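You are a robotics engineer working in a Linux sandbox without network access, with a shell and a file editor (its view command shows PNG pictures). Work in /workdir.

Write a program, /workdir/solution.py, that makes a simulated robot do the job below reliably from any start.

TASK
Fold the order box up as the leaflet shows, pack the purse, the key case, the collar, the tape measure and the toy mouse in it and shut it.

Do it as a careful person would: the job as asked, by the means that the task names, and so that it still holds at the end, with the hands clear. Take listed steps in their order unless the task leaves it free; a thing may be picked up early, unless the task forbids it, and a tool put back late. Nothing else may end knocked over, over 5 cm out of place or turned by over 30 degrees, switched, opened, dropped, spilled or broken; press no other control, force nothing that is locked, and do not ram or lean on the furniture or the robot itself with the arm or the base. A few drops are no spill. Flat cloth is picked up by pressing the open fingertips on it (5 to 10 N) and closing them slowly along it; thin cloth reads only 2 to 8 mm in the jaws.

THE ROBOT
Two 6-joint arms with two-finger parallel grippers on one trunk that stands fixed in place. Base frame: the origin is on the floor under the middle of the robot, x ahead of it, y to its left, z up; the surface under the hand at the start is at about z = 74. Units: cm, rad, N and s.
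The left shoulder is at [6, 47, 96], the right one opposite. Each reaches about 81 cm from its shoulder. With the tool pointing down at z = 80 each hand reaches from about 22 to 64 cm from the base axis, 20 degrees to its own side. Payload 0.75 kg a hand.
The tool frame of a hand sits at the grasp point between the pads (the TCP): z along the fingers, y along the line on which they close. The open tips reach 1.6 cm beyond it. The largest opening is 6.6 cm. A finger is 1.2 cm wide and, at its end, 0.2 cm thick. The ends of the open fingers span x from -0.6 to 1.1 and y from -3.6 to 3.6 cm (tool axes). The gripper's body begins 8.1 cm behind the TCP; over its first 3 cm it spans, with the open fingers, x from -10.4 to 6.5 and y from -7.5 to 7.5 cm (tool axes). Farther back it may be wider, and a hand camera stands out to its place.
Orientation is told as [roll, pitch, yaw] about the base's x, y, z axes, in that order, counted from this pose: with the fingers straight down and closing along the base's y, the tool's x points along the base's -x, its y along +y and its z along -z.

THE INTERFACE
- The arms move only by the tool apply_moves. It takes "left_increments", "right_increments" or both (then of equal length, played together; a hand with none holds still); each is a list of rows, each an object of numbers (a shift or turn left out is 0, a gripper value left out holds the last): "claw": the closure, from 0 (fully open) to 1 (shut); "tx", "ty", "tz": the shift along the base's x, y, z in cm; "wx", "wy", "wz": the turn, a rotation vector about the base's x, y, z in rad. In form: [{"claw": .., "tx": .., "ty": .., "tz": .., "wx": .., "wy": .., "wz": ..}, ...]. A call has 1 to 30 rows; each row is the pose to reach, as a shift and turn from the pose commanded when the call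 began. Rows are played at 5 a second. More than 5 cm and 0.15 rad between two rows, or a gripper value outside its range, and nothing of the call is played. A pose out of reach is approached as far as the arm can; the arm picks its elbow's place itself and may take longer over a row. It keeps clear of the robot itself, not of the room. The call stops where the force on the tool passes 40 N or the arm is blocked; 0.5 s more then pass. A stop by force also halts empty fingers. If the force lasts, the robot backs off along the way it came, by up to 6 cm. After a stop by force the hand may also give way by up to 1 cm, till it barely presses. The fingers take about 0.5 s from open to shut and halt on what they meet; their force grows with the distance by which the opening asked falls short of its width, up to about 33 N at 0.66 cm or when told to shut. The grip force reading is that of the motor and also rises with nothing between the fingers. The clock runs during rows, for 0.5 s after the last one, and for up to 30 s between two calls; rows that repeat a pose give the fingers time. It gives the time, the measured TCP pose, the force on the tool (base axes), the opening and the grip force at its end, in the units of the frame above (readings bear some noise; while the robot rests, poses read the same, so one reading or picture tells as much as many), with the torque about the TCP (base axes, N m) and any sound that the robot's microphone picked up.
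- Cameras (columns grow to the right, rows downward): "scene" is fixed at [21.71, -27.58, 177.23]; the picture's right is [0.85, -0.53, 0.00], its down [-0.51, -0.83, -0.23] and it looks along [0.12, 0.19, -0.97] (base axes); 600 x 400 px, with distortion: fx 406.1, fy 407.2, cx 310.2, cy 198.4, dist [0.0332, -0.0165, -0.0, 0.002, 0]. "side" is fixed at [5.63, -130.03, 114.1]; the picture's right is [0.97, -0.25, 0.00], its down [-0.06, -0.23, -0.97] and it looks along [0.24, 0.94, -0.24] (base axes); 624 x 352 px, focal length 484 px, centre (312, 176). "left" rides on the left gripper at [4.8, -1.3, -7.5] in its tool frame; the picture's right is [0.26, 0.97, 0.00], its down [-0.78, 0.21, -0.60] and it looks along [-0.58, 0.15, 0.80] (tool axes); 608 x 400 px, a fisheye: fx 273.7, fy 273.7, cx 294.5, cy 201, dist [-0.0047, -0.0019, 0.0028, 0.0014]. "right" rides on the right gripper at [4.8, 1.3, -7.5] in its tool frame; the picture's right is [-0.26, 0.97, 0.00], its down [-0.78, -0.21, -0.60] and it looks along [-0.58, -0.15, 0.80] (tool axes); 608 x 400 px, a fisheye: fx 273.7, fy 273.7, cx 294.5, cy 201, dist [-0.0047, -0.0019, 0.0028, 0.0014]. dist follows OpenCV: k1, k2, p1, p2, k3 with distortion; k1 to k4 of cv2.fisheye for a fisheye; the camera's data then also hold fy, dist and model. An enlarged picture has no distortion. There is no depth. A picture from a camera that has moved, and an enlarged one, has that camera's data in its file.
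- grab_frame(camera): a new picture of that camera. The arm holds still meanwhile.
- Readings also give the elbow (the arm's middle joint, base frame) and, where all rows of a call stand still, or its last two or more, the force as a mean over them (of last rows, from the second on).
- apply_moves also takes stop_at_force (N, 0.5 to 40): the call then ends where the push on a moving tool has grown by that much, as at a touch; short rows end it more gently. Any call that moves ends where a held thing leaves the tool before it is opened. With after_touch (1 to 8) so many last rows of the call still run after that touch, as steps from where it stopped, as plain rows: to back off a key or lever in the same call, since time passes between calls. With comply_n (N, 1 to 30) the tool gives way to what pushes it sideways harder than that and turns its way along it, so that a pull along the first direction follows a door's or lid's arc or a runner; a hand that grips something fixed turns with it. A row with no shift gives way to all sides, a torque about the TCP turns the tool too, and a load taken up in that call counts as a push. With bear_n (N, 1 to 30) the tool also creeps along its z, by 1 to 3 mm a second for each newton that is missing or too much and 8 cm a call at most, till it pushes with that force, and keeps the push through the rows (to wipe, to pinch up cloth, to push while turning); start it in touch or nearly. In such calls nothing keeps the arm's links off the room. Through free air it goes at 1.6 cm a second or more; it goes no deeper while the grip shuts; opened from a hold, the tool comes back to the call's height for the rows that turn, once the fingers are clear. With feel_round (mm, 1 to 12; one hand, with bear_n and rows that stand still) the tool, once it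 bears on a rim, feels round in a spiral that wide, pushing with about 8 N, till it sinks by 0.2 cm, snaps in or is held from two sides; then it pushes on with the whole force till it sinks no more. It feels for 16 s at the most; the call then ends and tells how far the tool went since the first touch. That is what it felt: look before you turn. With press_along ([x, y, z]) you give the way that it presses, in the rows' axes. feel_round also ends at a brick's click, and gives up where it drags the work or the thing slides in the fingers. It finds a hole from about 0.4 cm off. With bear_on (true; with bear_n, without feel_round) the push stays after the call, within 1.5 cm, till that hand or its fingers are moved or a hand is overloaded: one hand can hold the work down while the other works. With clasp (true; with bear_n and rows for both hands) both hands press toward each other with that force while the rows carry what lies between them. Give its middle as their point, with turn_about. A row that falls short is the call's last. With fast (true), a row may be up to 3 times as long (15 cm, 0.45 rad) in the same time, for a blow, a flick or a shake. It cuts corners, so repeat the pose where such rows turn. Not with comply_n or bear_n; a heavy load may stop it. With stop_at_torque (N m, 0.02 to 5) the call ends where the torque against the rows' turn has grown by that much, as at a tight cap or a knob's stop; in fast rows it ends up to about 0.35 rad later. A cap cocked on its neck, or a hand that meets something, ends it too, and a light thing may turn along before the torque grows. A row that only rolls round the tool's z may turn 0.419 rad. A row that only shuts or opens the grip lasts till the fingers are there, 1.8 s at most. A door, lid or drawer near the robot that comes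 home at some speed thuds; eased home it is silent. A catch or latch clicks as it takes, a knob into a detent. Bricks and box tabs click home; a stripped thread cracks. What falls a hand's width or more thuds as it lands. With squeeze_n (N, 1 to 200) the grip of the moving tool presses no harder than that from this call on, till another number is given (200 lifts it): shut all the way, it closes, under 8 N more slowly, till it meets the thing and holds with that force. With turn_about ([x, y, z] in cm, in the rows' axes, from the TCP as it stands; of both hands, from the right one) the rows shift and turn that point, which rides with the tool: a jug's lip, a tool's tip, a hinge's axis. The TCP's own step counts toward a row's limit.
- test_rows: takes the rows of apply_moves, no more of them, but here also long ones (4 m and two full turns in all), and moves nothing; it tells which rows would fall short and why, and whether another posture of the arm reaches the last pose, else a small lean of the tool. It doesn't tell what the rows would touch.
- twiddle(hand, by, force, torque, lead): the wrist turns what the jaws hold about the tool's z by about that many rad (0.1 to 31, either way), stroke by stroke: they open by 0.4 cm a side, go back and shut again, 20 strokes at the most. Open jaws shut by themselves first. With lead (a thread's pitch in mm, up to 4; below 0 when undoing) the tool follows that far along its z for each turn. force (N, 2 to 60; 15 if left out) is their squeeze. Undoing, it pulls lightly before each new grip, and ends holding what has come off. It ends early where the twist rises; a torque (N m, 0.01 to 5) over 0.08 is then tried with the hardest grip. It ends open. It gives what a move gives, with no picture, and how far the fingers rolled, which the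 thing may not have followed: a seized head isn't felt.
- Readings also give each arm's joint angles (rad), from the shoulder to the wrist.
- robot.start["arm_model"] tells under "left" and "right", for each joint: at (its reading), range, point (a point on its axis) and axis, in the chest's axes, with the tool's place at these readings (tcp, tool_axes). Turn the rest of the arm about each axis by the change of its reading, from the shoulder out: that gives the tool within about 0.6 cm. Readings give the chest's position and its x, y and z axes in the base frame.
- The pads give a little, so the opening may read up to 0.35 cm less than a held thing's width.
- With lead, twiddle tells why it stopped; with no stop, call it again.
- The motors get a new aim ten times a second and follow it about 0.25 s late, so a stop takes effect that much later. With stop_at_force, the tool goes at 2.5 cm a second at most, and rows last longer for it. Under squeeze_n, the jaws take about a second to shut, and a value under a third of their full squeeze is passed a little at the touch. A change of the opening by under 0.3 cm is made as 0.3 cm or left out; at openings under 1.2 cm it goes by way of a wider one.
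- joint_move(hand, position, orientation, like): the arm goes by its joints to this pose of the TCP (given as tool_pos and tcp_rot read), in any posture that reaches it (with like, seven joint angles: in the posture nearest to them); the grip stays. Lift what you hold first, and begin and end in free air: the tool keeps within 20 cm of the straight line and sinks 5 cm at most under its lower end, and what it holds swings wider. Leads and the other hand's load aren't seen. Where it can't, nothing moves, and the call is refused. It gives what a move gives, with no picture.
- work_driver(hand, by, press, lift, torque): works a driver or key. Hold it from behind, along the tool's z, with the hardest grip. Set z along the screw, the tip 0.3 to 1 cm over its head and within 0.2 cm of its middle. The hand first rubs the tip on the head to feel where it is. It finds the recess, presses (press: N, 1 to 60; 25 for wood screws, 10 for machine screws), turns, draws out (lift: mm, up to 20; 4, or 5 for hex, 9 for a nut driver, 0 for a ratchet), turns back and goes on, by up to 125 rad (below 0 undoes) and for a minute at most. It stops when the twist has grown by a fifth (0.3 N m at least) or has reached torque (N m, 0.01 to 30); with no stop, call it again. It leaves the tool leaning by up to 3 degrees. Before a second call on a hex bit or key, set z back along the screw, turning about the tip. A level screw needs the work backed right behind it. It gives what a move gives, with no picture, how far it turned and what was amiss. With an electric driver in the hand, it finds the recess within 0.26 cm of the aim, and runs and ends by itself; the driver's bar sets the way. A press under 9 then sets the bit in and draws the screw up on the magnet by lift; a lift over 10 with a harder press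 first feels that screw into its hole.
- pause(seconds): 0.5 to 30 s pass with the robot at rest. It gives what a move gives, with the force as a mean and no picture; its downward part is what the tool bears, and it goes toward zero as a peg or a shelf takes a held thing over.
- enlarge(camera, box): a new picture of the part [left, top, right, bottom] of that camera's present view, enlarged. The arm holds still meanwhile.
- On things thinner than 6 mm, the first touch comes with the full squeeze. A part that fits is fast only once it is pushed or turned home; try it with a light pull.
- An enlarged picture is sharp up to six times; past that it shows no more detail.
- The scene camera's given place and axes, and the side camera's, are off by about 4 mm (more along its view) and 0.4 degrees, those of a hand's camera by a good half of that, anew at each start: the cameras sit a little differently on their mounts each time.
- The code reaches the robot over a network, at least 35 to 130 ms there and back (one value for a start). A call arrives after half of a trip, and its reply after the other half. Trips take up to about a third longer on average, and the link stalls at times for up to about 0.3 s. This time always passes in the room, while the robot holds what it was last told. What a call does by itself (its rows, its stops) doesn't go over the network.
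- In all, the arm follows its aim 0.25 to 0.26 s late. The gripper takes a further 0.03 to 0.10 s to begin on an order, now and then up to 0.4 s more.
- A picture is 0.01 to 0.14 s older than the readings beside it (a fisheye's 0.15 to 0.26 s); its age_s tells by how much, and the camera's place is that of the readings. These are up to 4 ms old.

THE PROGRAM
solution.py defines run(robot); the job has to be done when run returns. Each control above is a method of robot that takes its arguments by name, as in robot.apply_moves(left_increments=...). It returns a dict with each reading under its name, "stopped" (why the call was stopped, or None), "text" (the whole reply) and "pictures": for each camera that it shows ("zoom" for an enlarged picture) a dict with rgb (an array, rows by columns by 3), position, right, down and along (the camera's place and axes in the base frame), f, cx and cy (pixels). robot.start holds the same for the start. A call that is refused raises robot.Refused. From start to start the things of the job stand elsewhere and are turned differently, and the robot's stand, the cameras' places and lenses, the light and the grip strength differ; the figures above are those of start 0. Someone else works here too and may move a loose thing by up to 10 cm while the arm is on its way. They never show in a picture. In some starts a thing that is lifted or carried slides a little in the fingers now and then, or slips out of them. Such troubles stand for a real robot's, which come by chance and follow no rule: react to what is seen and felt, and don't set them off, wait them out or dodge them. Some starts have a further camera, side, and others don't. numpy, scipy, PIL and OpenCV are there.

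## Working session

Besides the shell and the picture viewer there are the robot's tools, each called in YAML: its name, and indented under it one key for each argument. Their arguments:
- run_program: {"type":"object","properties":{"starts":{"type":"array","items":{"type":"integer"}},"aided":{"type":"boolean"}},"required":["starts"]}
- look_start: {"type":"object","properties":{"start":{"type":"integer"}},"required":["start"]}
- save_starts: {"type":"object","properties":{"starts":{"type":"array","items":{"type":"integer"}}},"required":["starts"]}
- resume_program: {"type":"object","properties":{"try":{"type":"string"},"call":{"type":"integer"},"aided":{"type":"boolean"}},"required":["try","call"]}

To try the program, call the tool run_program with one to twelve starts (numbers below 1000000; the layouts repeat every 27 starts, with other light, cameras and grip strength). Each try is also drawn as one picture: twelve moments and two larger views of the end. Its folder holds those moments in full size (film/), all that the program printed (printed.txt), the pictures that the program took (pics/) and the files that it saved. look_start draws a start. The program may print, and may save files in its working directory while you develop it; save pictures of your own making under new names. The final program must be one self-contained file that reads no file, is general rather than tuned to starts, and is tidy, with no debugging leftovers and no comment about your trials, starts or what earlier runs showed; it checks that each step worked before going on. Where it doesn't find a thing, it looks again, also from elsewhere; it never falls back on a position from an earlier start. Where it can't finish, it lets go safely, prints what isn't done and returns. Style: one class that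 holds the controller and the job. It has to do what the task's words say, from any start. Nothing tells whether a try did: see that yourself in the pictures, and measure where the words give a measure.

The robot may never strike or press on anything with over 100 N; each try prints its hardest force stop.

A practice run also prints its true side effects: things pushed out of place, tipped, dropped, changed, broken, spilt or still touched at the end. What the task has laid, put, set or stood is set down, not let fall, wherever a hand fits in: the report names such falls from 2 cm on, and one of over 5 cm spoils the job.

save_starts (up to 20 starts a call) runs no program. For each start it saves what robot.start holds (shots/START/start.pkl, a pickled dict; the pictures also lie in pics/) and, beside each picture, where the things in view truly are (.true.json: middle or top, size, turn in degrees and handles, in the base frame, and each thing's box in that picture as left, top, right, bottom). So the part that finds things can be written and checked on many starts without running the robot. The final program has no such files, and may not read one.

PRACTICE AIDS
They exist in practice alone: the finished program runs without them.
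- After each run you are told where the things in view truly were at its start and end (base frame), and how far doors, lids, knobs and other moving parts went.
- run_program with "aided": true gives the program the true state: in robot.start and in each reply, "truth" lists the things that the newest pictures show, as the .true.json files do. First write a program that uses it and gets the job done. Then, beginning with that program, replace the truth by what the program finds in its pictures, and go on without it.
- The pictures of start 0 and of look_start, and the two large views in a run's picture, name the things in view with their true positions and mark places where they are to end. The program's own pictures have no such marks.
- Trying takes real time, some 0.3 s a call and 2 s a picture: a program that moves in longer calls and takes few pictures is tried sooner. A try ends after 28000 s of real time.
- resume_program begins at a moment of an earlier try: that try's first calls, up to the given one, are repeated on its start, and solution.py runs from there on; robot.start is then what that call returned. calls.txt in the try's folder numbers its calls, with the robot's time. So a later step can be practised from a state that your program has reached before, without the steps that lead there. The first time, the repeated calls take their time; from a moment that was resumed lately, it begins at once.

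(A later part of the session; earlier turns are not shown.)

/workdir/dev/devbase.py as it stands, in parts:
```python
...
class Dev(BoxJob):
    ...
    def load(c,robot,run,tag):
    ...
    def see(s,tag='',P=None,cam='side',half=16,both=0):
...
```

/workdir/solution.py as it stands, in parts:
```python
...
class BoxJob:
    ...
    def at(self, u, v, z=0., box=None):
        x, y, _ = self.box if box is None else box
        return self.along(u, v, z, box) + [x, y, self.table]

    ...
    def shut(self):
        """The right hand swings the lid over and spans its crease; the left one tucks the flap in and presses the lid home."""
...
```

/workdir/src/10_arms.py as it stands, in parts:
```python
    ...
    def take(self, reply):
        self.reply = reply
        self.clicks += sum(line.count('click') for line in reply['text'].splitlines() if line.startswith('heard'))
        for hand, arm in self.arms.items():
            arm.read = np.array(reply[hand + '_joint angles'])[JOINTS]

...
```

```bash
cd /workdir; cat src/40_job.py src/90_tail.py; cat dev/devbase.py dev/x7.py dev/x8.py dev/x9.py dev/mk.sh dev/final.sh
```

```text
    # ---------------------------------------------------------------- the job

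    def attempt(self, action, names, expected, settings):
        """Does an action that gives a picture; then finds the box afresh, and how these panels stand."""
        try:
            cam = action()
        except Trouble as trouble:
            self.recover(trouble)
            cam = self.overhead(self.at(0, -7), 30)
        self.folds.update(zip(names, expected))
        self.look()
        self.judge(cam, names, settings)
        return self.folds[names[0]]

    def bend(self, name, action, expected, least, angles):
        """Repeats an action till the panel stands at so many degrees at least."""
        for _ in range(9):
            if self.attempt(action, [name], [expected], [[angle] for angle in angles]) >= least:
                return
        raise Trouble(f'the {name} does not fold')

    def place(self, x, y, degrees=0., front=11., within=.7):
        """Slides the box till it lies at a place."""
        place = np.array([x, y, np.radians(degrees)])
        for attempt in range(5):
            if np.abs((self.box - place) * [1, 1, 22]).max() < within + .2 * attempt:
                return
            self.park(*HANDS)
            self.shift_blank(place + (place - self.box) * [0, 0, .35], front)       # it turns less than the fingers
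            self.box = place
            self.look()
        raise Trouble('the box does not slide to its place')

    def prepare(self):
        for hand in HANDS:
            self.synchronise(hand)
        self.park(*HANDS)
        for hand in HANDS:
            self.survey(hand)
        self.map_table()

    def clear_room(self):
        for name in sorted(GOODS, key=lambda name: -self.goods[name][1]):
            self.bring(name, into_box=False)
        self.look()

    def start_crease(self, name, place, *how, **options):
        def action():
            self.place(*place, **options)
            return self.crack(*how, next(bites))

        bites = itertools.cycle((10, 13, 8))
        bites = itertools.cycle((10, 13, 8) if self.merge else (13, 10, 8))  #D
        self.bend(name, action, 12, 6, range(0, 31))

    def start_creases(self):
        near, far = min(45., self.leaflet - 16.5), min(40.5, self.leaflet - 17.2)
        self.start_crease('inner wall', (36.7, -15.3, 7), (-2.2, 19.69), (0, 1), 5.39, (1, 0), 1, 39, .72, front=16.5)
        self.start_crease('near wall', (near, -13), (-14.53, -4), (-1, 0), 5.43, (0, -1), -1, 33, .8)
        self.start_crease('near wing', (near, -13), (-13.45, -23), (-1, 0), 4.65, (0, -1), -1, 31, 1.1, within=1.6)
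        self.start_crease('far wall', (far, -13), (14.53, -5), (1, 0), 5.43, (0, -1), -1, 31, .8)
        self.start_crease('far wing', (far, -13), (13.45, -23), (1, 0), 4.65, (0, -1), -1, 30, 1.1, within=1.6)
        self.start_crease('flap', (far, -8.2), (0, -34.7), (0, -1), 4.6, (1, 0), 1, 30, 1.1)

    def stand(self, name, hold, expected, least, *how, **options):
        def action():
            self.hold('left', *hold)
            return self.fold_over(name, *how, **options)

        self.bend(name, action, expected, least, range(0, 120))

    def raise_sides(self):
        self.place(min(40.5, self.leaflet - 17.2), -8.2)
        self.stand('near wall', (5, 28, 4, 18), 89, 80, (-9.1, -2), (-1, 0), (0, -1), 5.43, 150, 18, lean=6, tilt=8, slide=4)
        self.stand('far wall', (5, 28, 4, 18), 90, 80, (9.1, -3), (1, 0), (0, -1), 5.43, 145, 18, lean=16, slide=2)

    def turn_ear(self, name, hand, lean):
        def action():
            self.hold(*(('left', 5, 28, 4, 18) if hand == 'right' else ('right', -3.6, 35, 0, 18)))
            return self.fold_ear(name, hand, lean)

        self.folds[name] = -28
        self.bend(name, action, 88, 70, range(-60, 120, 2))

    def turn_ears(self):
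        self.turn_ear('far back ear', 'right', 18)
        self.turn_ear('near back ear', 'right', 18)
        self.turn_ear('near front ear', 'left', 20)
        self.turn_ear('far front ear', 'left', 30)

    def lock_front(self):
        def action():
            self.hold('right', -3.6, 35, 0, 18)
            if self.folds['front wall'] < 30:
                self.raise_front()
            self.roll_front() if self.folds['front wall'] < 80 else self.straddle_front()
            return self.seat_front()

        locked, self.clicks = (90, 88, 92), 0
        for _ in range(5):
            standing = self.attempt(action, ('front wall', 'wall top', 'inner wall'), locked,
                                    [(0, 0, 11), (48, 0, 13), (50, 52, 61), locked]) > 80
            print('  clicks',self.clicks)  #D
            if standing and self.clicks >= 2:
                self.standing = True
                return
        raise Trouble('the front wall does not lock')

    def ready_lid(self):
        self.place(38.8, 4.8, front=1.5)
        hold = (-15.5, 35, 5, 21)
        self.stand('near wing', hold, 95, 86, (-8.8, -24), (-1, 0), (0, -1), 4.65, 161, 5, lean=16)
        self.stand('far wing', hold, 97, 86, (8.8, -24), (1, 0), (0, -1), 4.65, 160, 5, lean=16)
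        self.stand('flap', hold, 65, 45, (2, -30.1), (0, -1), (1, 0), 4.6, 118, 3, lean=5, tilt=20)
        self.park(*HANDS)

    def raise_back(self):
        def lift():
            self.hold('left', -1, 28, 4.5, 18)
            return self.lift_lid()

        def push():
            self.hold('left', -1, 28, 4.5, 18)
            return self.raise_lid()

        self.bend('back wall', lift, 18, 10, range(0, 60))
        self.bend('back wall', push, 34, 24, range(0, 70))

    def pack(self):
        for name in [*GOODS, *GOODS]:       # the second round finds them all in place
            self.bring(name, into_box=True)

    def close(self):
        names, shut, sprung = ('back wall', 'lid', 'flap'), (90, 90, 90), (48, 27, 70)
        for _ in range(4):
            self.attempt(self.shut, names, shut,
                         [shut, *((wall, lid, 70) for wall in range(30, 91, 6) for lid in range(0, 79, 6))])
            if self.folds['lid'] == 90:
                return
            if self.folds['lid'] < 60:
                self.folds.update(zip(names, sprung))
                self.search(self.overhead())
            self.look()
        raise Trouble('the lid does not shut')

    def work(self):
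        steps = [('measure the arms', self.prepare), ('make room', self.clear_room), ('start the creases', self.start_creases),
                 ('raise the sides', self.raise_sides), ('turn the ears in', self.turn_ears),
                 ('lock the front wall', self.lock_front), ('fold the wings and the flap', self.ready_lid),
                 ('raise the back', self.raise_back), ('pack the goods', self.pack), ('shut the lid', self.close)]
        for done, (_, step) in enumerate(steps):
            try:
                step()
            except (Trouble, self.robot.Refused) as trouble:
                print(f'Stopped, as {trouble}. Still to do: {", ".join(what for what, _ in steps[done:])}.')
                with contextlib.suppress(Trouble, self.robot.Refused):
                    self.let_go()
                return
        print('The box is folded, packed and shut.')


def run(robot):
    BoxJob(robot).work()

import pickle
np.set_printoptions(precision=2, suppress=True, linewidth=170)
class Counting:
    """robot proxy that counts calls and keeps the truth"""
    def __init__(s, robot, n=0, truth=None):
        s._r=robot; s.n=n; s.truth=truth or {}; s.start=robot.start; s.Refused=robot.Refused; s._note(robot.start)
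    def _note(s,r):
        for t in r.get('truth',[]): s.truth[t['name']]=dict(t,n=s.n)
    def __getattr__(s,k):
        f=getattr(s._r,k)
        def call(**kw):
            r=f(**kw); s.n+=1; s._note(r)
            if k=='apply_moves':
                odd=[l for l in r['text'].split('\n') if l and not l.startswith(('left_','right_','chest','time','stops so far','left joints','right joints'))]
                if odd: print('NOTE',s.n,odd)
            return r
        return call
class Dev(BoxJob):
    carrying=False
    def save(s,tag):
        st={k:v for k,v in vars(s).items() if k not in('robot','reply')}
        pickle.dump((st,s.robot.n,s.robot.truth),open(f'st_{tag}.pkl','wb')); print('SAVED',tag,'call',s.robot.n,'t',s.reply['time'])
    @classmethod
    def load(c,robot,run,tag):
        st,n,truth=pickle.load(open(f'/workdir/runs/{run}/st_{tag}.pkl','rb'))
        s=c.__new__(c); s.__dict__.update(st); s.robot=Counting(robot,n,truth); s.reply=robot.start
        for h,a in s.arms.items():
            if not hasattr(a,'last'): s.settle(h)
            if not hasattr(a,'lost'): a.lost=False
            if not hasattr(a,'parked'): a.parked=False
        for k,v in dict(folds=dict.fromkeys(PANELS,0.),holder=None,standing=False,leaflet=60.).items(): s.__dict__.setdefault(k,v)
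        return s
    def tf(s):
        return ' '.join(''.join(w[0] for w in k[10:].split()).upper()+str(round(v['now']))+('?' if v.get('n',0)<s.robot.n-1 else '') for k,v in sorted(s.robot.truth.items(),key=lambda kv:kv[0].split()[-1]) if 'now' in v and abs(v['now'])>1.5 and (not getattr(s,'only',0) or any(w in k for w in s.only)))
    def see(s,tag='',P=None,cam='side',half=16,both=0):
        if both:
            s.overhead(s.at(0,-8,5),22)
        c=s.__dict__.get('side') if cam=='side' else None
        P=s.at(0,0,2) if P is None else P
        if c is None: s.overhead(P,half)
        else:
            size=np.array(c.image.shape[1::-1],float); h=size*min(.5,c.fx*half/np.linalg.norm(P-c.position)/size[1])
            m=np.clip(project(c,P),h,size-h); s.robot.enlarge(camera='side',box=np.r_[m-h,m+h].round().astype(int).tolist())
        t=s.robot.truth.get('order box',{})
        print(tag,t.get('centre'),round(t.get('yaw',0)%360-180),t.get('tilt'),s.tf(),s.wall())
    def wall(s):
        T=s.robot.truth; l=T.get('order box lid')
        if not l or l.get('n',0)<s.robot.n-1: return ''
        d=(np.array(l['centre'])-T['order box']['centre'])@turn(np.radians(T['order box']['yaw']-180)*UP); B=np.radians(l['now'])
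        return 'A%.0f'%np.degrees(np.arctan2(d[2],-d[1]-8.45)-np.arctan2(8.05*np.sin(B),5.55+8.05*np.cos(B)))
    def true_pose(s):
        if getattr(s,'dry',0): return
        s.overhead(s.at(0,-10),28); T=s.robot.truth; c=np.array(T['order box']['centre'][:2]); d=c-T['order box lid']['centre'][:2] if abs(T['order box back wall']['now'])<3 else None
        yaw=np.radians(T['order box']['yaw']%360-180) if d is None else np.arctan2(-d[0],d[1]); b=s.box; s.box=np.r_[c,yaw]; print('true pose',s.box*[1,1,57.3],'off',(s.box-b)*[1,1,57.3],s.tf())
    def peek(s,h,tag,edge,outer):
        if getattr(s,'dry',0) or not getattr(s,'verbose',0): return
        s.overhead(s.at(*edge),9); o,i=s.local(s.tip(h,outer)),s.local(s.tip(h,-outer)); k=int(abs(edge[1])>15 and abs(edge[0])<9)
        n={(1,0):['left side'],(-1,0):['right side'],(1,1):['left lid wing'],(-1,1):['right lid wing']}[(np.sign(edge[0]),int(edge[1]<-15))] if not k else ['wall top','inner wall'] if edge[1]>0 else ['lid flap']
        print(f'  {tag:6s}',[s.robot.truth['order box '+m]['now'] for m in n],f'O {o[k]:.2f} {o[2]:.2f} I {i[k]:.2f} {i[2]:.2f} w {s.reply[h+"_grip_width"]:.2f} g {s.reply[h+"_grip_force"]:.1f} F {np.linalg.norm(s.reply[h+"_ft_force"]):.0f}')
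    def show(s,h,tag='',finger=0):
        print(tag,h[0],'tip',s.local(s.tip(h,finger)),'err',s.local(s.tip(h,finger))-s.local(s.aim(h,finger)),'F',np.array(s.reply[h+'_ft_force']),'w',s.reply[h+'_grip_width'],s.reply.get(h+'_grip_force'))
def fresh(robot):
    j=Dev(Counting(robot))
    if 'side' in robot.start['pictures']: j.side=j.camera(robot.start['pictures']['side'])
    return j
SHORT={'inner wall':'inner wall','wall top':'wall top','front wall':'front wall','back wall':'back wall','lid':'lid','flap':'lid flap'}
for _a,_b in (('far','left'),('near','right')): SHORT.update({_a+' wall':_b+' side',_a+' front ear':_b+' front ear',_a+' back ear':_b+' back ear',_a+' wing':_b+' lid wing'})
def _look(s):
    BoxJob.look(s); T=s.robot.truth; t=T.get('order box')
    s.__dict__.setdefault('looks',0); s.looks+=1
    if not t: print('look',s.robot.n,s.box*[1,1,57.3],s.quality[:2],{k:round(v) for k,v in s.seen.items() if abs(v)>2}); return
    e=s.box[:2]-t['centre'][:2]; s.__dict__.setdefault('gauge',e)
    ab=lambda k:''.join(w[0] for w in k.split()).upper()+('g' if 'wing' in k else '')
    out=[]
    for k,n in SHORT.items():
        v=T.get('order box '+n,{}); now=v.get('now',0)
        if (abs(now)>2 or s.folds[k]) and not (s.__dict__.setdefault('told',{}).get(k,(99,))[0]-now)**2<4: out.append(f"{ab(k)}{now:.0f}{'?' if v.get('n',0)<s.robot.n else ''}/{s.seen[k]:.0f}"); s.told[k]=(now,)
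    print(f'look {s.robot.n} t{s.reply["time"]:.0f}',s.box*[1,1,57.3],'err',e-s.gauge,f'{(np.degrees(s.box[2])-t["yaw"])%360-180:.1f} q{s.quality[1]}/{s.quality[0]}',*out)
Dev.look=_look
_see=Dev.see; Dev.see=lambda s,*a,**k:_see(s,*a,**k) if getattr(s,'verbose',0) else None
_show=Dev.show; Dev.show=lambda s,*a,**k:_show(s,*a,**k) if getattr(s,'verbose',0) else None
STAGES=('prepare','clear_room','start_creases','raise_sides','turn_ears','lock_front','ready_lid','raise_back','pack','close')
def stages(j,first='prepare',last='close'):
    for k in STAGES[STAGES.index(first):STAGES.index(last)+1]:
        print('==',k)
        try: getattr(j,k)()
        except Trouble as e: print('FAILED',k,e); return
        j.save(k)
def _snap(s,hand):
    c=BoxJob.snap(s,hand); c.truth={k:s.robot.truth['order box '+n]['now'] for k,n in SHORT.items() if s.robot.truth.get('order box '+n,{}).get('n')==s.robot.n}; return c
Dev.snap=_snap
def _judge(s,cam,names,settings):
    before=dict(s.folds); BoxJob.judge(s,cam,names,settings); tr=getattr(cam,'truth',{})
    s.__dict__.setdefault('judged',0); s.judged+=1
    c=SimpleNamespace(**{**vars(cam),'image':cam.image.round().astype(np.uint8)})
    pickle.dump((c,s.box,s.table,before,names,list(settings),s.white),open(f'jd_{s.judged:02d}.pkl','wb'))
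    print('JUDGE',s.judged,names[0],'est',[s.folds[k] for k in names],'true',[tr.get(k) for k in names])
    if getattr(s,'cheat',0) and any(k in tr for k in names):
        s.folds.update(zip(names,min(settings,key=lambda x:sum(abs(a-tr[k]) for a,k in zip(x,names) if k in tr))))
    s.save(f'j{s.judged}')
Dev.judge=_judge; Dev.merge=0; Dev.clicks=0
def _watch(s,name,way,tag):
    if not getattr(s,'verbose',0): return
    s.wait(.6); s.snap(way.hand); s.see(tag,way.tip,half=5); t=s.robot.truth[name]
    print('   ',tag,'true',t['centre'],t.get('yaw'),'est',s.goods[name],'tip',s.tip(way.hand),'aim',way.tip,'w',s.width(way.hand))
Dev.watch=_watch
import contextlib
def run(robot):
    with open('log.txt','w',buffering=1) as f, contextlib.redirect_stdout(f):
        j=fresh(robot); j.cheat=0; j.merge=int(abs(robot.start['pictures']['scene']['position'][0])*100)%2
        stages(j)
def run(robot):
    j=Dev.load(robot,'081_start19','prepare'); j.take(robot.start); j.verbose=1
    print(j.box,j.robot.truth['order box']['centre'])
    for k in range(2):
        try: j.pick('toy mouse'); j.let_go()
        except Trouble as e: print(e); j.let_go()
        j.find('toy mouse')
def run(robot):
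    j=Dev.load(robot,'081_start0','pack'); j.take(robot.start); j.verbose=1; j.only=('lid','back wall')
    j.see('start',j.at(0,-5,6),half=18,both=1)
    j.shut()
    j.see('end',j.at(0,-5,6),half=18,both=1)
    j.park(*HANDS); j.wait(20)
    j.see('later',j.at(0,-5,6),half=18,both=1)
#!/bin/bash
cd /workdir; cat src/[0-8]*.py dev/devbase.py dev/$1.py > solution.py; python3 -m py_compile solution.py
#!/bin/bash
cd /workdir; cat src/*.py | grep -v '#D$' > ${1:-solution.py}; python3 -m py_compile ${1:-solution.py}
```

```bash
cd /workdir; sed -n 255,275p src/20_sight.py; ls dev; ls runs | tail -30; cat dev/dry2.py; cat dev/e25.py dev/e26.py dev/lib.py
```

```text
                return self.calibrate()
        raise Trouble(f'the {hand} hand does not get a good look at the flat box')

    def calibrate(self):
        """Fits the arms' errors, the scene camera's and the blank's places to all views of the blank."""
        floor = np.diag([.04] * 3 + [.002] * 3) ** 2
        weights = [np.linalg.cholesky(np.linalg.inv(seen.spread + (floor if hand else floor / 100))).T
                   for hand, _, _, seen in self.views]

        def misses(x):
            errors, scene, places = dict(zip(HANDS, x[:48].reshape(2, 24))), x[48:54], x[55:].reshape(-1, 3)
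            out = [(errors[hand] - ERROR_MEAN) / ERROR_SPREAD for hand in HANDS]
            out += [scene / ([.5] * 3 + [.007] * 3), [(x[54] - 74) / .3], (places - self.places).ravel() / 5]
            for (hand, place, cam, seen), weight in zip(self.views, weights):
                position, rot = self.mounted(cam, errors[hand]) if hand else (cam[0] + scene[:3], turn(scene[3:]) @ cam[1])
                frame = turn(places[place, 2] * UP)
                out.append(weight @ np.r_[frame @ seen.position + [*places[place, :2], x[54]] - position,
                                          rotvec(frame @ seen.axes @ rot.T)])
            return np.concatenate(out)

        start = np.r_[self.arms['left'].error, self.arms['right'].error, self.scene_error, self.table,
blank.png
col.py
devbase.py
dry.py
dry2.py
e1.py
e10.py
e11.py
e12.py
e13.py
e14.py
e15.py
e16.py
e17.py
e18.py
e19.py
e2.py
e20.py
e21.py
e22.py
e23.py
e24.py
e25.py
e26.py
e3.py
e4.py
e5.py
e6.py
e7.py
e8.py
e9.py
final.sh
fit0.py
fit1.py
fit2.py
kin.py
kin2.py
kinc.py
lay.py
lib.py
lib0.py
lib1.py
m0.png
m1.png
m2.png
mk.sh
mont.py
mouse_set.pkl
set74.py
src_074
src_086
src_087
util.py
v.png
x1.py
x2.py
x3.py
x4.py
x5.py
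x6.py
x7.py
x8.py
x9.py
080_start16
081_start0
081_start11
081_start15
081_start16
081_start19
081_start2
081_start21
081_start24
081_start25
081_start3
081_start4
081_start8
082_start0
083_start0
084_start8
085_start4
086_start19
087_start1
087_start13
087_start19
087_start20
087_start22
087_start25
087_start26
087_start4
087_start5
087_start6
087_start7
087_start8
#!/usr/bin/env python3
# dry run of stages: dry2.py FIRST LAST foot dx,dy,dyaw ...
import sys,glob,json
src=open('/workdir/dev/dry.py').read().replace("r=Dry(); G['run'](r); print('dry end t=',r.t)","")
exec(src)
import io,contextlib
Dev.see=lambda *a,**k:None
def look(s): s.park(*(h for h in G['HANDS'] if h!=s.holder))
Dev.look=look; Dev.snap=lambda s,h:None; Dev.overhead=lambda *a:None
def judge(s,*a): s.clicks=2
Dev.judge=judge
def let_go(s): raise SystemError
Dev.let_go=let_go
first,last,foot=sys.argv[1:4]
for a in sys.argv[4:]:
    off=np.array(a.split(','),float)*[1,1,1/57.3]; r=Dry(); j=Dev.load(r,'073_start11','b'); j.leaflet=float(foot)
    def place(x,y,d=0,front=0,within=.7): j.park(*G['HANDS']); j.box=np.array([x,y,d/57.3])+off*within/.7
    j.place=place; j.pack=lambda:None
    if first in('turn_ears','lock_front'): place(min(40.5,j.leaflet-17.2),-8.2)
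    if first in('raise_back','close'): place(38.8,4.8)
    bend=j.bend; j.bend=lambda name,*a:(print('--',name),bend(name,*a))
    o=io.StringIO()
    with contextlib.redirect_stdout(o):
        try: G['stages'](j,first,last)
        except SystemError: pass
    at='';print('#',a,'t',round(r.t))
    for l in o.getvalue().split('\n'):
        if l[:2] in('==','--'): at=l
        elif ('!!' in l and not ('table 1.' in l and float(l.split('platform')[1].split()[0])>1.5 and float(l.split('hands')[1].split()[0])>3 and float(l.split('elbow')[1].split()[0])>.5)) or 'FAIL' in l or 'TROUBLE' in l: print(at,l)
exec(open('/workdir/dev/lib.py').read())
np.set_printoptions(linewidth=220)
for run in sorted(os.path.basename(r) for r in glob.glob(f'runs/{sys.argv[1]}_*')):
    fs=[f for f in sorted(glob.glob(f'runs/{run}/jd_*.pkl')) if 'lid' in pickle.load(open(f,'rb'))[4]]
    for f in fs[:1]:
        c,box,table,folds,names,settings,white=pickle.load(open(f,'rb')); j=state(run,'j%d'%int(f[-6:-4])); c.image=c.image.astype(np.float32)
        v,u=np.meshgrid(np.arange(10,2,-.4),np.arange(-4,4.1,.5),indexing='ij')
        b=np.median(sample(c.image,project(c,j.at(u,v,5.7)))[...,1],1)/white[c.hand][1]
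        print(run,c.hand,(b*100).round().astype(int),[l for l in open(f'runs/{run}/log.txt') if l.startswith(f'look {j.robot.n} ')][0][10:110].strip())
exec(open('/workdir/dev/lib.py').read())
from multiprocessing import Pool
def judge(self, cam, names, settings, S, lo, W):
        def outlines(setting):
            panels = self.panels(folds={**self.folds, **dict(zip(names, setting))}.values())
            return np.split(project(cam, self.rim(panels)[0]), np.cumsum(BETWEEN[2])[:-1])
        rgb = (cam.image + 4) / self.white[cam.hand]
        pale, light = np.log(rgb[..., 2] / rgb[..., 0]), rgb.max(-1); lit=light>.25
        card = np.where(lit, np.clip((pale + .22) / .1, -1, np.clip((light-lo)/.2,0,1)), -.1).astype(np.float32)
        lines = cv2.dilate(cv2.morphologyEx(pale, cv2.MORPH_BLACKHAT, np.ones((7, 7))), np.ones((3, 3)))
        lines = np.clip(lines / .12, 0, 1) * ndimage.binary_erosion(lit, iterations=3)
        if 'ear' in names[0]:
            lines *= ndimage.binary_erosion(self.silhouette(outlines([90]), card.shape), iterations=7)
        scores = []; card=np.pad(card,S)
        for setting in settings:
            polygons = outlines(setting)
            own = np.concatenate([polygon for name, polygon in zip(PANELS, polygons) if name in names])
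            fit=cv2.matchTemplate(card,self.silhouette(polygons, pale.shape).astype(np.float32),cv2.TM_CCORR)
            dy,dx=np.array(np.unravel_index(fit.argmax(),fit.shape))-S
            scores.append(fit.max() + W * ndimage.map_coordinates(lines, (own+[dx,dy]).T[::-1], order=1).sum())
        return settings[np.argmax(scores)]
V=eval(sys.argv[2])
def one(f):
    cam,box,table,folds,names,settings,white=pickle.load(open(f,'rb')); run=f.split('/')[1]
    if names[0] not in getattr(cam,'truth',{}) or len(names)>1: return
    kind=names[0] if len(settings)==31 else 'ear' if 'ear' in names[0] else 'big'
    if len(sys.argv)>3 and (len(settings)==31)!=(sys.argv[3]=='c'): return
    j=state(run,'j%d'%int(f[-6:-4])); j.folds=dict(folds); cam.image=cam.image.astype(np.float32)
    return kind,cam.truth[names[0]],[judge(j,cam,names,settings[::1 if len(settings)==31 else 2],*v)[0] for v in V],f
if __name__=='__main__':
    cv2.setNumThreads(1)
    R=[r for r in Pool(2).map(one,sorted(f for b in sys.argv[1].split(',') for f in glob.glob(f'runs/{b}_*/jd_*.pkl'))) if r]
    for kind in sorted({r[0] for r in R}):
        t=np.array([r[1] for r in R if r[0]==kind]); e=np.array([r[2] for r in R if r[0]==kind]); d=e-t[:,None]
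        print(kind,len(t),'bias',d.mean(0),'sd',d.std(0),'max',np.abs(d).max(0),'fail max',e[t<4].max(0,initial=-1),'ok min',e[t>8].min(0))
    for r in R:
        if abs(r[2][-1]-r[1])>6: print(r)
import json,glob,numpy as np,cv2,sys,pickle,os
sys.dont_write_bytecode=True
exec(''.join(open(f).read() for f in sorted(glob.glob('/workdir/src/[0-8]*.py')))+open('/workdir/dev/devbase.py').read())
class Nothing:
    start={}; Refused=RuntimeError
def state(run,tag='a'):
    return Dev.load(Nothing(),run,tag)
def data(run):
    D=pickle.load(open(f'/workdir/runs/{run}/data.pkl','rb'))
    for k,c in D.items():
        if hasattr(c,'image'): c.image=c.image.astype(np.float32)
    return D
NAMES=('purse','key case','collar','tape measure','toy mouse')
def zoomcam(j,f):
    m=json.load(open(f[:-4]+'.json')); m['rgb']=cv2.imread(f)[...,::-1]
    c=j.camera(m); c.hand=None; c.given=(c.position,c.axes); return nudged(c,j.scene_error)
def zoom_after(run,j,cam):
    fs=sorted(glob.glob(f'/workdir/runs/{run}/pics/*.png'),key=lambda f:int(os.path.basename(f).split('_')[0]))
    for i,f in enumerate(fs):
        if f.endswith(cam.hand+'.png'):
            im=cv2.GaussianBlur(cv2.imread(f)[...,::-1].astype(np.float32),(0,0),.6)
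            if np.abs(im-cam.image).mean()<.6: break
    k=i+1
    while k+1<len(fs) and not fs[k+1].endswith(('left.png','right.png')) and not fs[k].endswith('zoom.png'): k+=1
    return fs[k]
def overlay(j,cam,scale=2):
    im=cv2.resize(cam.image[...,::-1].astype(np.uint8),None,fx=scale,fy=scale,interpolation=cv2.INTER_CUBIC)
    for p in project(cam,j.rim(j.panels())[0]): cv2.circle(im,tuple(int(x) for x in ((p+.5)*scale-.5).round()),1,(255,100,0),-1)
    found,px,out=j.edges(cam,j.panels(),4)
    for p in px: cv2.circle(im,tuple(int(x) for x in ((p+.5)*scale-.5).round()),1,(0,0,255),-1)
    return im
```

```bash
cd /workdir; tail -45 runs/087_start5/log.txt; echo; tail -40 runs/087_start22/log.txt; ls runs/087_start5 | head -30
```

```text
  put purse [34.3  1.7] lean 0 clash 0.0 lift 6.6
look 477 t1065 [38.77  5.2   0.89] err [-0.7   0.97] -0.1 q493/563
  see purse [-0.5   0.25] 0.92
look 479 t1065 [38.78  5.2   0.86] err [-0.69  0.97] -0.1 q505/571
  see tape measure [0. 0.] 0.96
  pick tape measure left lean 0 w 4.1 clash 0.0 shift [ 0.38 -0.38] 0 score 0.96 steep
  width 3.94
  put tape measure [43.  8.] lean 0 clash 0.0 lift 6.6
look 493 t1093 [38.74  5.5   1.59] err [-0.73  0.97] -0.4 q537/631
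  see tape measure [-0.25  0.5 ] 0.96
look 495 t1093 [38.73  5.5   1.62] err [-0.74  0.97] -0.4 q513/599
  see collar [0. 0.] 0.87
  pick collar left lean 0 w 4.0 clash 0.0 shift [ 0.25 -0.38] 0 score 0.87 steep
  width 4.12
  put collar [34.4  8.1] lean 0 clash 0.0 lift 6.6
look 509 t1122 [38.84  6.01  0.95] err [-0.53  1.08] -0.0 q559/685
  see collar [-0.38  0.88] 0.83
look 511 t1122 [38.62  6.01  1.08] err [-0.75  1.08] 0.1 q488/585
  see toy mouse [-0.12  0.88] 0.87
look 513 t1122 [38.61  6.01  1.08] err [-0.76  1.08] 0.1 q500/600
  see key case [-0.12  0.88] 0.86
look 515 t1122 [38.61  6.01  1.08] err [-0.76  1.08] 0.1 q500/599
  see purse [-0.12  0.62] 0.93
look 517 t1122 [38.61  6.01  1.08] err [-0.76  1.08] 0.1 q500/601
  see tape measure [-0.12  0.38] 0.96
look 519 t1122 [38.61  6.01  1.08] err [-0.76  1.08] 0.1 q505/610
  see collar [0. 0.] 0.83
SAVED pack call 520 t 1121.5
== close
look 547 t1199 [38.69  7.31  3.65] err [-0.38  1.28] -0.3 q240/270 BW86?/78 L70?/87 F0/90 NWg94?/94
JUDGE 19 back wall est [90, 6, 70] true [None, None, 0.3]
SAVED j19 call 547 t 1199.2
look 551 t1199 [38.63  8.48  3.66] err [-0.44  2.45] -0.3 q300/337
look 577 t1273 [38.89  8.79  4.15] err [-0.49  1.76] -0.8 q240/298
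JUDGE 20 back wall est [90, 6, 70] true [None, None, -0.6]
SAVED j20 call 577 t 1273.0
look 579 t1273 [38.85  9.55  4.19] err [-0.52  2.52] -0.8 q220/248
look 605 t1347 [39.04  9.94  4.79] err [-0.63  1.9 ] -0.2 q243/268
JUDGE 21 back wall est [90, 6, 70] true [None, None, -0.4]
SAVED j21 call 605 t 1346.8
look 607 t1347 [39.21 10.47  4.96] err [-0.46  2.44] -0.0 q151/167
look 633 t1421 [39.24 10.86  5.86] err [-0.53  1.93] -0.1 q234/273
JUDGE 22 back wall est [90, 6, 70] true [None, None, -0.8]
SAVED j22 call 633 t 1420.8
FAILED close the box is not to be seen

look 553 t1193 [38.24  5.47  1.23] err [-1.2   0.84] 0.2 q484/520
  see collar [0. 0.] 0.82
  pick collar left lean 0 w 4.0 clash 0.0 shift [ 0.12 -0.25] 0 score 0.77 steep
  width 3.98
  put collar [33.9  8.1] lean 0 clash 0.0 lift 6.6
look 567 t1218 [38.21  5.58  1.04] err [-1.13  0.86] 0.0 q380/429
  see collar [-0.25  0.25] 0.84
look 569 t1218 [38.21  5.63  1.14] err [-1.13  0.9 ] 0.1 q485/532
  see toy mouse [0.12 0.5 ] 0.79
look 571 t1218 [38.2   5.63  1.15] err [-1.14  0.91] 0.1 q480/525
  see key case [-0.12  0.5 ] 0.85
look 573 t1218 [38.21  5.62  1.13] err [-1.13  0.89] 0.1 q478/528
  see purse [-0.12  0.12] 0.92
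look 575 t1218 [38.21  5.63  1.14] err [-1.13  0.91] 0.1 q483/529
  see tape measure [0.   0.12] 0.95
look 577 t1218 [38.21  5.62  1.14] err [-1.13  0.9 ] 0.1 q478/522
  see collar [0. 0.] 0.85
SAVED pack call 578 t 1218.1
== close
NOTE 596 ['stopped in row 8 (left hand): the force on the tool passed its limit at 42 N (the readings are from after the stop); the commanded pose is now the measured one']
Trying again, as a move was stopped: stopped in row 8 (left hand): the force on the tool passed its limit at 42 N (the readings are from after the stop); the commanded pose is now the measured one.
look 604 t1274 [39.23  5.53  0.98] err [-1.11  0.91] -0.0 q293/344 BW87?/87 L76?/87 F71?/90 FBE90?/86 NWg96?/98
JUDGE 23 back wall est [78, 0, 70] true [None, None, None]
SAVED j23 call 604 t 1274.4
look 606 t1274 [39.23  5.95  0.98] err [-1.11  1.33] -0.0 q264/305
NOTE 614 ['stopped in row 5 (right hand): the force on the tool passed its limit at 40 N (the readings are from after the stop); the commanded pose is now the measured one']
Trying again, as a move was stopped: stopped in row 5 (right hand): the force on the tool passed its limit at 40 N (the readings are from after the stop); the commanded pose is now the measured one.
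look 622 t1306 [39.99  5.99  2.39] err [-1.05  0.87] 0.4 q303/365 L113?/88 F121?/90 FWg110?/96 NWg110?/98
JUDGE 24 back wall est [48, 12, 70] true [None, None, None]
SAVED j24 call 622 t 1305.7
look 624 t1306 [40.35 -0.82  2.76] err [-0.69 -5.95] 0.8 q143/198
look 650 t1378 [40.47 -0.78  2.32] err [-0.77 -9.71] 1.3 q148/199 BW0?/87 L24?/88 F71?/90 FBE86?/86 FWg98?/96 NWg96?/98
JUDGE 25 back wall est [90, 6, 70] true [None, None, None]
SAVED j25 call 650 t 1377.6
look 652 t1378 [40.39  0.64  1.36] err [-0.85 -8.28] 0.4 q301/368
look 678 t1449 [40.54  1.73  1.39] err [-0.9 -8.4] 0.4 q174/239 L20?/89
JUDGE 26 back wall est [90, 6, 70] true [None, None, None]
SAVED j26 call 678 t 1449.4
look 680 t1449 [40.44  1.56  0.77] err [-1.   -8.57] -0.2 q316/381
FAILED close the lid does not shut
calls.txt
film
film.png
jd_01.pkl
jd_02.pkl
jd_03.pkl
jd_04.pkl
jd_05.pkl
jd_06.pkl
jd_07.pkl
jd_08.pkl
jd_09.pkl
jd_10.pkl
jd_11.pkl
jd_12.pkl
jd_13.pkl
jd_14.pkl
jd_15.pkl
jd_16.pkl
jd_17.pkl
jd_18.pkl
jd_19.pkl
jd_20.pkl
jd_21.pkl
jd_22.pkl
log.txt
pics
printed.txt
solution.py
st_clear_room.pkl
```

```bash
cd /workdir; dev/mk.sh x7; cat dev/dry.py | head -70; time python3 dev/dry2.py start_creases close 57 0,0,0 .7,.7,1.8 -.7,-.7,-1.8
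```

```text
#!/usr/bin/env python3
# dry run of solution.py: kinematics only. usage: dry.py RUN TAG  (state), checks reach, row limits and clearances
import sys,pickle,runpy,numpy as np
sys.dont_write_bytecode=True
G=runpy.run_path('/workdir/solution.py'); G=G['run'].__globals__
Dev,turn,rotvec,HOME,JOINTS,Rotation=(G[k] for k in ('Dev','turn','rotvec','HOME','JOINTS','Rotation'))
def grid(x,y,z):
    g=np.stack(np.meshgrid(*[np.linspace(a,b,max(2,int((b-a)/1.5)+1)) for a,b in (x,y,z)],indexing='ij'),-1)
    m=np.zeros(g.shape[:3],bool); m[[0,-1]]=1; m[:,[0,-1]]=1; m[:,:,[0,-1]]=1; return g[m]
BODY=np.r_[grid((-2.5,2.5),(-7.5,7.5),(-11,-8.1)),grid((-10.4,-5),(-3,3),(-15,-9.5)),grid((2.5,6.5),(-3,3),(-11,-8.1)),grid((-3,3),(-3,3),(-22,-11))]
def cloud(j,h,q,w):
    p=j.forward(j.arms[h],q); f=[]
    for z in np.arange(1.6,-8.2,-1.):
        d=min(1.6-z,6.5)*.36
        f+=[[x,s*y,z] for s in(1,-1) for x in(-.35-d,.25,.85+d) for y in(w/2,w/2+.2+d)]
    e,wr=p.points[2],p.points[4]; fa=np.array([wr+(e-wr)*t+d for t in np.linspace(0,1,10) for d in np.r_[np.eye(3),-np.eye(3)]*3])
    return p.tcp+np.array(f)@p.tool.T,np.r_[p.tcp+BODY@p.tool.T,fa]
from scipy.spatial import cKDTree
class Dry:
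    Refused=RuntimeError
    def __init__(s): s.start={'time':0,'pictures':{}}; s.t=0; s.j=None; s.log=[]
    def bind(s,j):
        s.j=j; s.cmd={h:a.origin for h,a in j.arms.items()}; s.q={h:a.command.copy() for h,a in j.arms.items()}; s.w={h:a.opening for h,a in j.arms.items()}
        s.way={h:a.way.copy() for h,a in j.arms.items()}; s.rd={h:a.read.copy() for h,a in j.arms.items()}; j.reply=s.reply()
    def reply(s):
        r={'time':s.t,'stopped':None,'text':''}
        for h,a in s.j.arms.items():
            q=np.zeros(7); q[JOINTS]=s.rd[h]; p=s.j.forward(a,s.rd[h])
            r.update({h+'_joint angles':q,h+'_tool_pos':p.tcp,h+'_tcp_rot':Rotation.from_matrix(p.tool@HOME).as_euler('xyz'),h+'_ft_force':np.zeros(3),h+'_torque':np.zeros(3),h+'_grip_width':s.w[h],h+'_grip_force':5.})
        return r
    def apply_moves(s,**kw):
        j=s.j; rows={h:kw[h+'_increments'] for h in j.arms if h+'_increments' in kw}; n=len(next(iter(rows.values()))); last=dict(s.cmd); worst=[99,99,99,99]
        for i in range(n):
            for h in rows:
                r=rows[h][i]; a=j.arms[h]; g=lambda *k:np.array([r.get(x,0) for x in k]); p=s.cmd[h][0]+g('tx','ty','tz'); R=turn(g('wx','wy','wz'))@s.cmd[h][1]
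                if np.linalg.norm(p-last[h][0])>5 or np.linalg.norm(rotvec(R@last[h][1].T))>.15: print('  !! ROW TOO LONG',h,i,np.linalg.norm(p-last[h][0]),np.linalg.norm(rotvec(R@last[h][1].T)))
                last[h]=p,R; q=j.inverse(a,p,R,s.q[h])
                if q is None: print('  !! command out of reach',h,p); continue
                s.q[h]=q; wt=j.forward(a,q).weight; s.rd[h]=np.clip(s.rd[h],q+j.lag(np.ones(6),wt),q+j.lag(-np.ones(6),wt))
                if 'claw' in r: s.w[h]=6.6*(1-r['claw'])
                worst[3]=min(worst[3],q[2])
            C={h:cloud(j,h,s.rd[h]+j.deviation(a.error,0,j.forward(a,s.rd[h]).weight),s.w[h]) for h,a in j.arms.items()}
            worst[0]=min(worst[0],cKDTree(np.vstack(C['left'])).query(np.vstack(C['right']))[0].min())
            for h in rows:
                B=C[h][1]; worst[1]=min(worst[1],B[:,2].min()-74); A=np.vstack(C[h]); worst[2]=min(worst[2],np.maximum(A[:,0]-17.5,A[:,2]-82).min())
        s.cmd=last; s.t+=n*.2+.6
        if worst[0]<3 or worst[1]<2 or worst[2]<1.5 or worst[3]<.5: print(f'  !! t={s.t:.0f} hands {worst[0]:.1f} table {worst[1]:.1f} platform {worst[2]:.1f} elbow {worst[3]:.2f}',list(rows))
        return s.reply()
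    def pause(s,seconds): s.t+=seconds; return s.reply()
    def joint_move(s,hand,position,orientation):
        s.cmd[hand]=np.array(position),Rotation.from_euler('xyz',orientation).as_matrix()@HOME; s.rd[hand]=s.q[hand]=s.j.inverse(s.j.arms[hand],*s.cmd[hand],s.q[hand]); return s.reply()
load=Dev.load.__func__
def dload(c,robot,run,tag):
    j=load(c,robot,run,tag); robot.bind(j); return j
Dev.load=classmethod(dload); Dev.dry=True
Dev.see=lambda s,tag='',*a,**k:print('see',tag,f't={s.reply["time"]:.0f}')
Dev.show=lambda *a,**k:None; Dev.save=lambda s,t:None; Dev.refit=lambda s,*a,**k:True
r=Dry(); G['run'](r); print('dry end t=',r.t)
# 0,0,0 t 703
-- near wall   !! t=69 hands 54.5 table 8.0 platform 1.0 elbow 2.16 ['right']
-- near wall   !! t=264 hands 4.7 table 9.0 platform 1.2 elbow 1.82 ['right']
-- near wing   !! t=507 hands 42.4 table 0.6 platform 12.6 elbow 0.98 ['left']
-- flap   !! t=573 hands 41.9 table 0.6 platform 12.6 elbow 0.99 ['left']
# .7,.7,1.8 t 706
-- near wing   !! t=510 hands 43.1 table 0.6 platform 13.1 elbow 0.99 ['left']
-- flap   !! t=576 hands 42.6 table 0.6 platform 13.1 elbow 0.99 ['left']
# -.7,-.7,-1.8 t 701
-- near wall   !! t=67 hands 53.8 table 8.2 platform 1.0 elbow 2.19 ['right']
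-- near wall   !! t=67 hands 53.9 table 8.3 platform 1.0 elbow 2.19 ['right']
-- near wall   !! t=69 hands 54.7 table 8.1 platform 1.1 elbow 2.19 ['right']
-- near wing   !! t=90 hands 67.3 table 9.4 platform 1.4 elbow 2.61 ['right']
-- near wing   !! t=92 hands 67.5 table 9.4 platform 1.4 elbow 2.57 ['right']
-- near wing   !! t=93 hands 67.6 table 9.3 platform 1.3 elbow 2.56 ['right']
-- near wing   !! t=94 hands 67.7 table 9.2 platform 1.2 elbow 2.56 ['right']
-- near wing   !! t=95 hands 67.8 table 9.2 platform 1.2 elbow 2.56 ['right']
-- near wing   !! t=96 hands 67.8 table 9.2 platform 1.3 elbow 2.56 ['right']
-- near wing   !! t=96 hands 67.8 table 9.2 platform 1.3 elbow 2.56 ['right']
-- near wing   !! t=97 hands 67.8 table 9.3 platform 1.4 elbow 2.55 ['right']
-- near wing   !! t=98 hands 67.8 table 9.3 platform 1.4 elbow 2.55 ['right']
-- near wing   !! t=99 hands 67.8 table 9.3 platform 1.5 elbow 2.54 ['right']
-- near wing   !! t=110 hands 69.1 table 8.8 platform 1.4 elbow 2.59 ['right']
-- near wing   !! t=112 hands 69.1 table 7.9 platform 1.3 elbow 2.51 ['right']
-- near wall   !! t=263 hands 4.7 table 9.0 platform 1.0 elbow 1.85 ['right']
-- near wing   !! t=505 hands 41.8 table 0.6 platform 12.0 elbow 0.97 ['left']
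-- near wing   !! t=515 hands 7.7 table 8.1 platform 0.7 elbow 2.16 ['right']
-- flap   !! t=571 hands 41.1 table 0.6 platform 12.0 elbow 0.98 ['left']
real	0m27.174s
user	0m27.204s
sys	0m0.059s
```

```bash
cd /workdir; cat dev/src_087/[0-8]*.py dev/devbase.py dev/x7.py > solution.py; python3 dev/dry2.py ready_lid close 57 0,0,0; dev/mk.sh x7; diff dev/src_087/10_arms.py src/10_arms.py; cat > dev/x9.py <<'E'
def run(robot):
    j=Dev.load(robot,'087_start5','pack'); j.take(robot.start); j.verbose=1; j.only=('lid','back wall')
    j.see('start',j.at(0,-5,6),half=18,both=1)
    j.shut()
    j.see('end',j.at(0,-5,6),half=18,both=1)
E
dev/mk.sh x9
```

```text
# 0,0,0 t 204
-- near wing   !! t=9 hands 41.8 table 0.6 platform 12.6 elbow 0.98 ['left']
-- flap   !! t=75 hands 41.9 table 0.6 platform 12.6 elbow 0.99 ['left']
191c191
<         """Poses of a flight through free air: the wrist unwinds, and the hand sinks no lower than a straight line."""
---
>         """Poses of a flight through free air: the wrist unwinds, and the hand keeps back from the leaflets."""
200c200,201
<         begin = self.forward(arm, start).tcp
---
>         begin = self.forward(arm, start)
>         first, last = (np.minimum(place, [FLY_X, np.inf, np.inf]) for place in (begin.tcp, tcp))
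203c204
<         poses = []
---
>         poses = [(place, begin.tool, arm.opening) for place in np.linspace(begin.tcp, first, int(np.ceil((begin.tcp - first)[0] / 2.5)) + 1)[1:]]
205,209c206,209
<             pose = self.forward(arm, start + (end - start) * share)
<             floor = begin[2] + (tcp[2] - begin[2]) * share
<             poses.append((pose.tcp + max(0, floor - pose.tcp[2]) * UP, pose.tool,
<                           arm.opening + (opening - arm.opening) * share, np.zeros(6)))
<         return poses
---
>             pose, place = self.forward(arm, start + (end - start) * share), first + (last - first) * share
>             poses.append((np.r_[place[:2], max(place[2], pose.tcp[2])], pose.tool, arm.opening + (opening - arm.opening) * share))
>         poses += [(place, tool, opening) for place in np.linspace(last, tcp, int(np.ceil((tcp - last)[0] / 2.5)) + 1)[1:]]
>         return [(*pose, np.zeros(6)) for pose in poses]
```

resume_program:
  try: "087_start5"
  call: 520
  aided: true

```text
start 5: the program ran to its end; ended at 1195 s after 41 calls; force stops 0; side effects: none; picture: runs/088_start5/film.png
truly, at the start (base frame, cm): order box middle [41.1, -21.2, 74.1], turned -159.0 degrees; purse middle [60.4, 11.0, 74.9], turned 95.0 degrees; order box inside top [41.1, -21.3, 74.2], turned -159.0 degrees; key case middle [41.7, 9.3, 74.9], turned -105.0 degrees; collar middle [49.9, 8.3, 74.8], turned 105.0 degrees; tape measure middle [31.2, 8.1, 74.8], turned -33.0 degrees; toy mouse middle [54.0, 0.8, 74.9], turned 112.0 degrees; brass paw type middle [33.8, 25.0, 75.1], turned -90.0 degrees; brass e type middle [41.8, 25.0, 75.1], turned -90.0 degrees; brass h type middle [33.8, 30.5, 75.1], turned -90.0 degrees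; brass s type middle [49.8, 25.0, 75.1], turned -90.0 degrees; thumb nut middle [33.8, 39.0, 74.8], turned -90.0 degrees; order box right side middle [30.1, -25.5, 74.1], turned to -0.0 degrees (shut 90.0, open 0.0); order box front wall middle [37.0, -10.8, 74.1], turned to -0.0 degrees (shut 90.0, open 0.0); order box wall top middle [36.0, -8.1, 74.1], turned to -0.0 degrees (shut 90.0, open 0.0); order box right front ear middle [26.1, -15.1, 74.1], turned to -0.0 degrees (shut 90.0, open 0.0)
truly, at the end (base frame, cm): order box middle [39.2, 6.6, 74.1], turned -177.0 degrees; purse middle [34.3, 3.5, 75.1], turned -174.0 degrees; order box inside top [39.2, 6.5, 74.2], turned -177.0 degrees; key case middle [43.6, 3.8, 75.1], turned -176.0 degrees; collar middle [34.4, 9.7, 75.0], turned 135.0 degrees; tape measure middle [43.4, 10.0, 75.0], turned -20.0 degrees; toy mouse middle [38.8, 6.9, 75.1], turned 94.0 degrees; order box wall top middle [38.7, 14.9, 79.5], turned to 87.8 degrees (shut 90.0, open 0.0); brass e type middle [41.8, 25.0, 75.1], turned -90.0 degrees; brass paw type middle [33.8, 25.0, 75.1], turned -90.0 degrees; order box front wall middle [38.7, 15.1, 76.8], turned to 89.5 degrees (shut 90.0, open 0.0); order box inner wall middle [38.7, 14.6, 76.9], turned to 91.4 degrees (shut 90.0, open 0.0); order box lid flap middle [38.8, 14.3, 77.1], turned to 87.2 degrees (shut 90.0, open 0.0); brass h type middle [33.8, 30.5, 75.1], turned -90.0 degrees; order box right front ear middle [32.6, 14.5, 76.8], turned to 89.6 degrees (shut 90.0, open 0.0); order box left front ear middle [44.9, 15.2, 76.8], turned to 89.6 degrees (shut 90.0, open 0.0)
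truly, parts that move: order box right side turns from 90 (shut) to 0 (open) degrees: -0 at the start, -0 to 152.7 on the way, 89.6 at the end; order box front wall turns from 90 (shut) to 0 (open) degrees: -0 at the start, -0.2 to 90.5 on the way, 89.5 at the end; order box wall top turns from 90 (shut) to 0 (open) degrees: -0 at the start, -0.1 to 100.8 on the way, 87.8 at the end; order box right front ear turns from 90 (shut) to 0 (open) degrees: -0 at the start, -40.2 to 153.5 on the way, 89.6 at the end; order box right lid wing turns from 90 (shut) to 0 (open) degrees: 0 at the start, 0 to 160.7 on the way, 93.8 at the end; order box right back ear turns from 90 (shut) to 0 (open) degrees: 0 at the start, -40.1 to 154.4 on the way, 89.5 at the end; order box inner wall turns from 90 (shut) to 0 (open) degrees: -0 at the start, -0 to 105.7 on the way, 91.4 at the end; order box left front ear turns from 90 (shut) to 0 (open) degrees: -0 at the start, -46.7 to 151.6 on the way, 89.6 at the end
start [38.9, 5.7, 74.1] 1 0 LF74 L17? BW33? RLW102? LLW98? 
  up [38.9, 5.7, 74.1] 1 0 LF74 L14 BW33? RLW94 LLW98 A91
  slid [38.9, 5.7, 74.1] 1 0 LF74? L26 BW90 RLW94? LLW98? A91
  spanned [39.2, 6.1, 74.1] 3 0 LF74? L42 BW91 RLW94? LLW98? A91
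  left off [39.2, 6.7, 74.1] 3 0 LF73 L67 BW90 RLW94 LLW98 A91
 r tip [-0.18 -3.39  7.73] err [-0.18 -0.07 -0.27] F [-8.2 -9.5  3.7] w 6.58 0.2
  tuck 67 88 [39.2, 6.6, 74.1] 3 0 LF98 L70 BW90 RLW94? LLW98? A90
 l tip [0.08 7.55 9.8 ] err [ 0.08 -0.02 -0.06] F [-5.3  7.4  4.2] w 0.0 25.9
 r tip [-0.22 -3.42  7.46] err [-0.22 -0.15 -0.46] F [-8.1 -9.6  3.7] w 6.58 0.1
  tuck 69 102 [39.2, 6.6, 74.1] 3 0 LF114 L74 BW88 RLW94? LLW98? A89
 l tip [0.11 7.14 9.14] err [ 0.11 -0.04  0.06] F [-6.3  8.6  4.4] w 0.0 25.5
 r tip [-0.24 -3.37  7.3 ] err [-0.24 -0.22 -0.45] F [ -8.2 -12.6   4.8] w 6.58 0.1
  tuck 74 104 [39.2, 6.6, 74.1] 3 0 LF111 L80 BW88 RLW94? LLW98? A89
 l tip [0.03 7.38 7.62] err [ 0.03  0.02 -0.08] F [-0.1  2.4  3.4] w 0.0 26.3
 r tip [-0.13 -3.16  6.93] err [-0.13 -0.28 -0.38] F [ -9.  -12.4   4. ] w 6.58 0.0
  tuck 80 100 [39.2, 6.6, 74.1] 3 0 LF109 L86 BW88 RLW94? LLW98? A89
 l tip [-0.02  7.54  6.05] err [-0.02 -0.11  0.01] F [2.1 0.2 4.2] w 0.0 25.2
 r tip [-0.13 -2.81  6.41] err [-0.13 -0.21 -0.33] F [ -9.9 -12.6   3.5] w 6.58 0.2
  in [39.2, 6.6, 74.1] 3 0 LF93 L86 BW88 RLW94? LLW98? A89
  pressed [39.2, 6.6, 74.1] 3 0 LF89 L92 BW90 RLW94? LLW98? A91
 l tip [-0.18  6.45  5.46] err [-0.18 -0.05 -0.14] F [ 2.2 -0.1  5.6] w 0.0 26.3
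  right off [39.2, 6.6, 74.1] 3 0 LF88 L92 BW90? RLW94 LLW98? A91
end [39.2, 6.6, 74.1] 3 0 LF87 L93? BW88? RLW94? LLW98?
```

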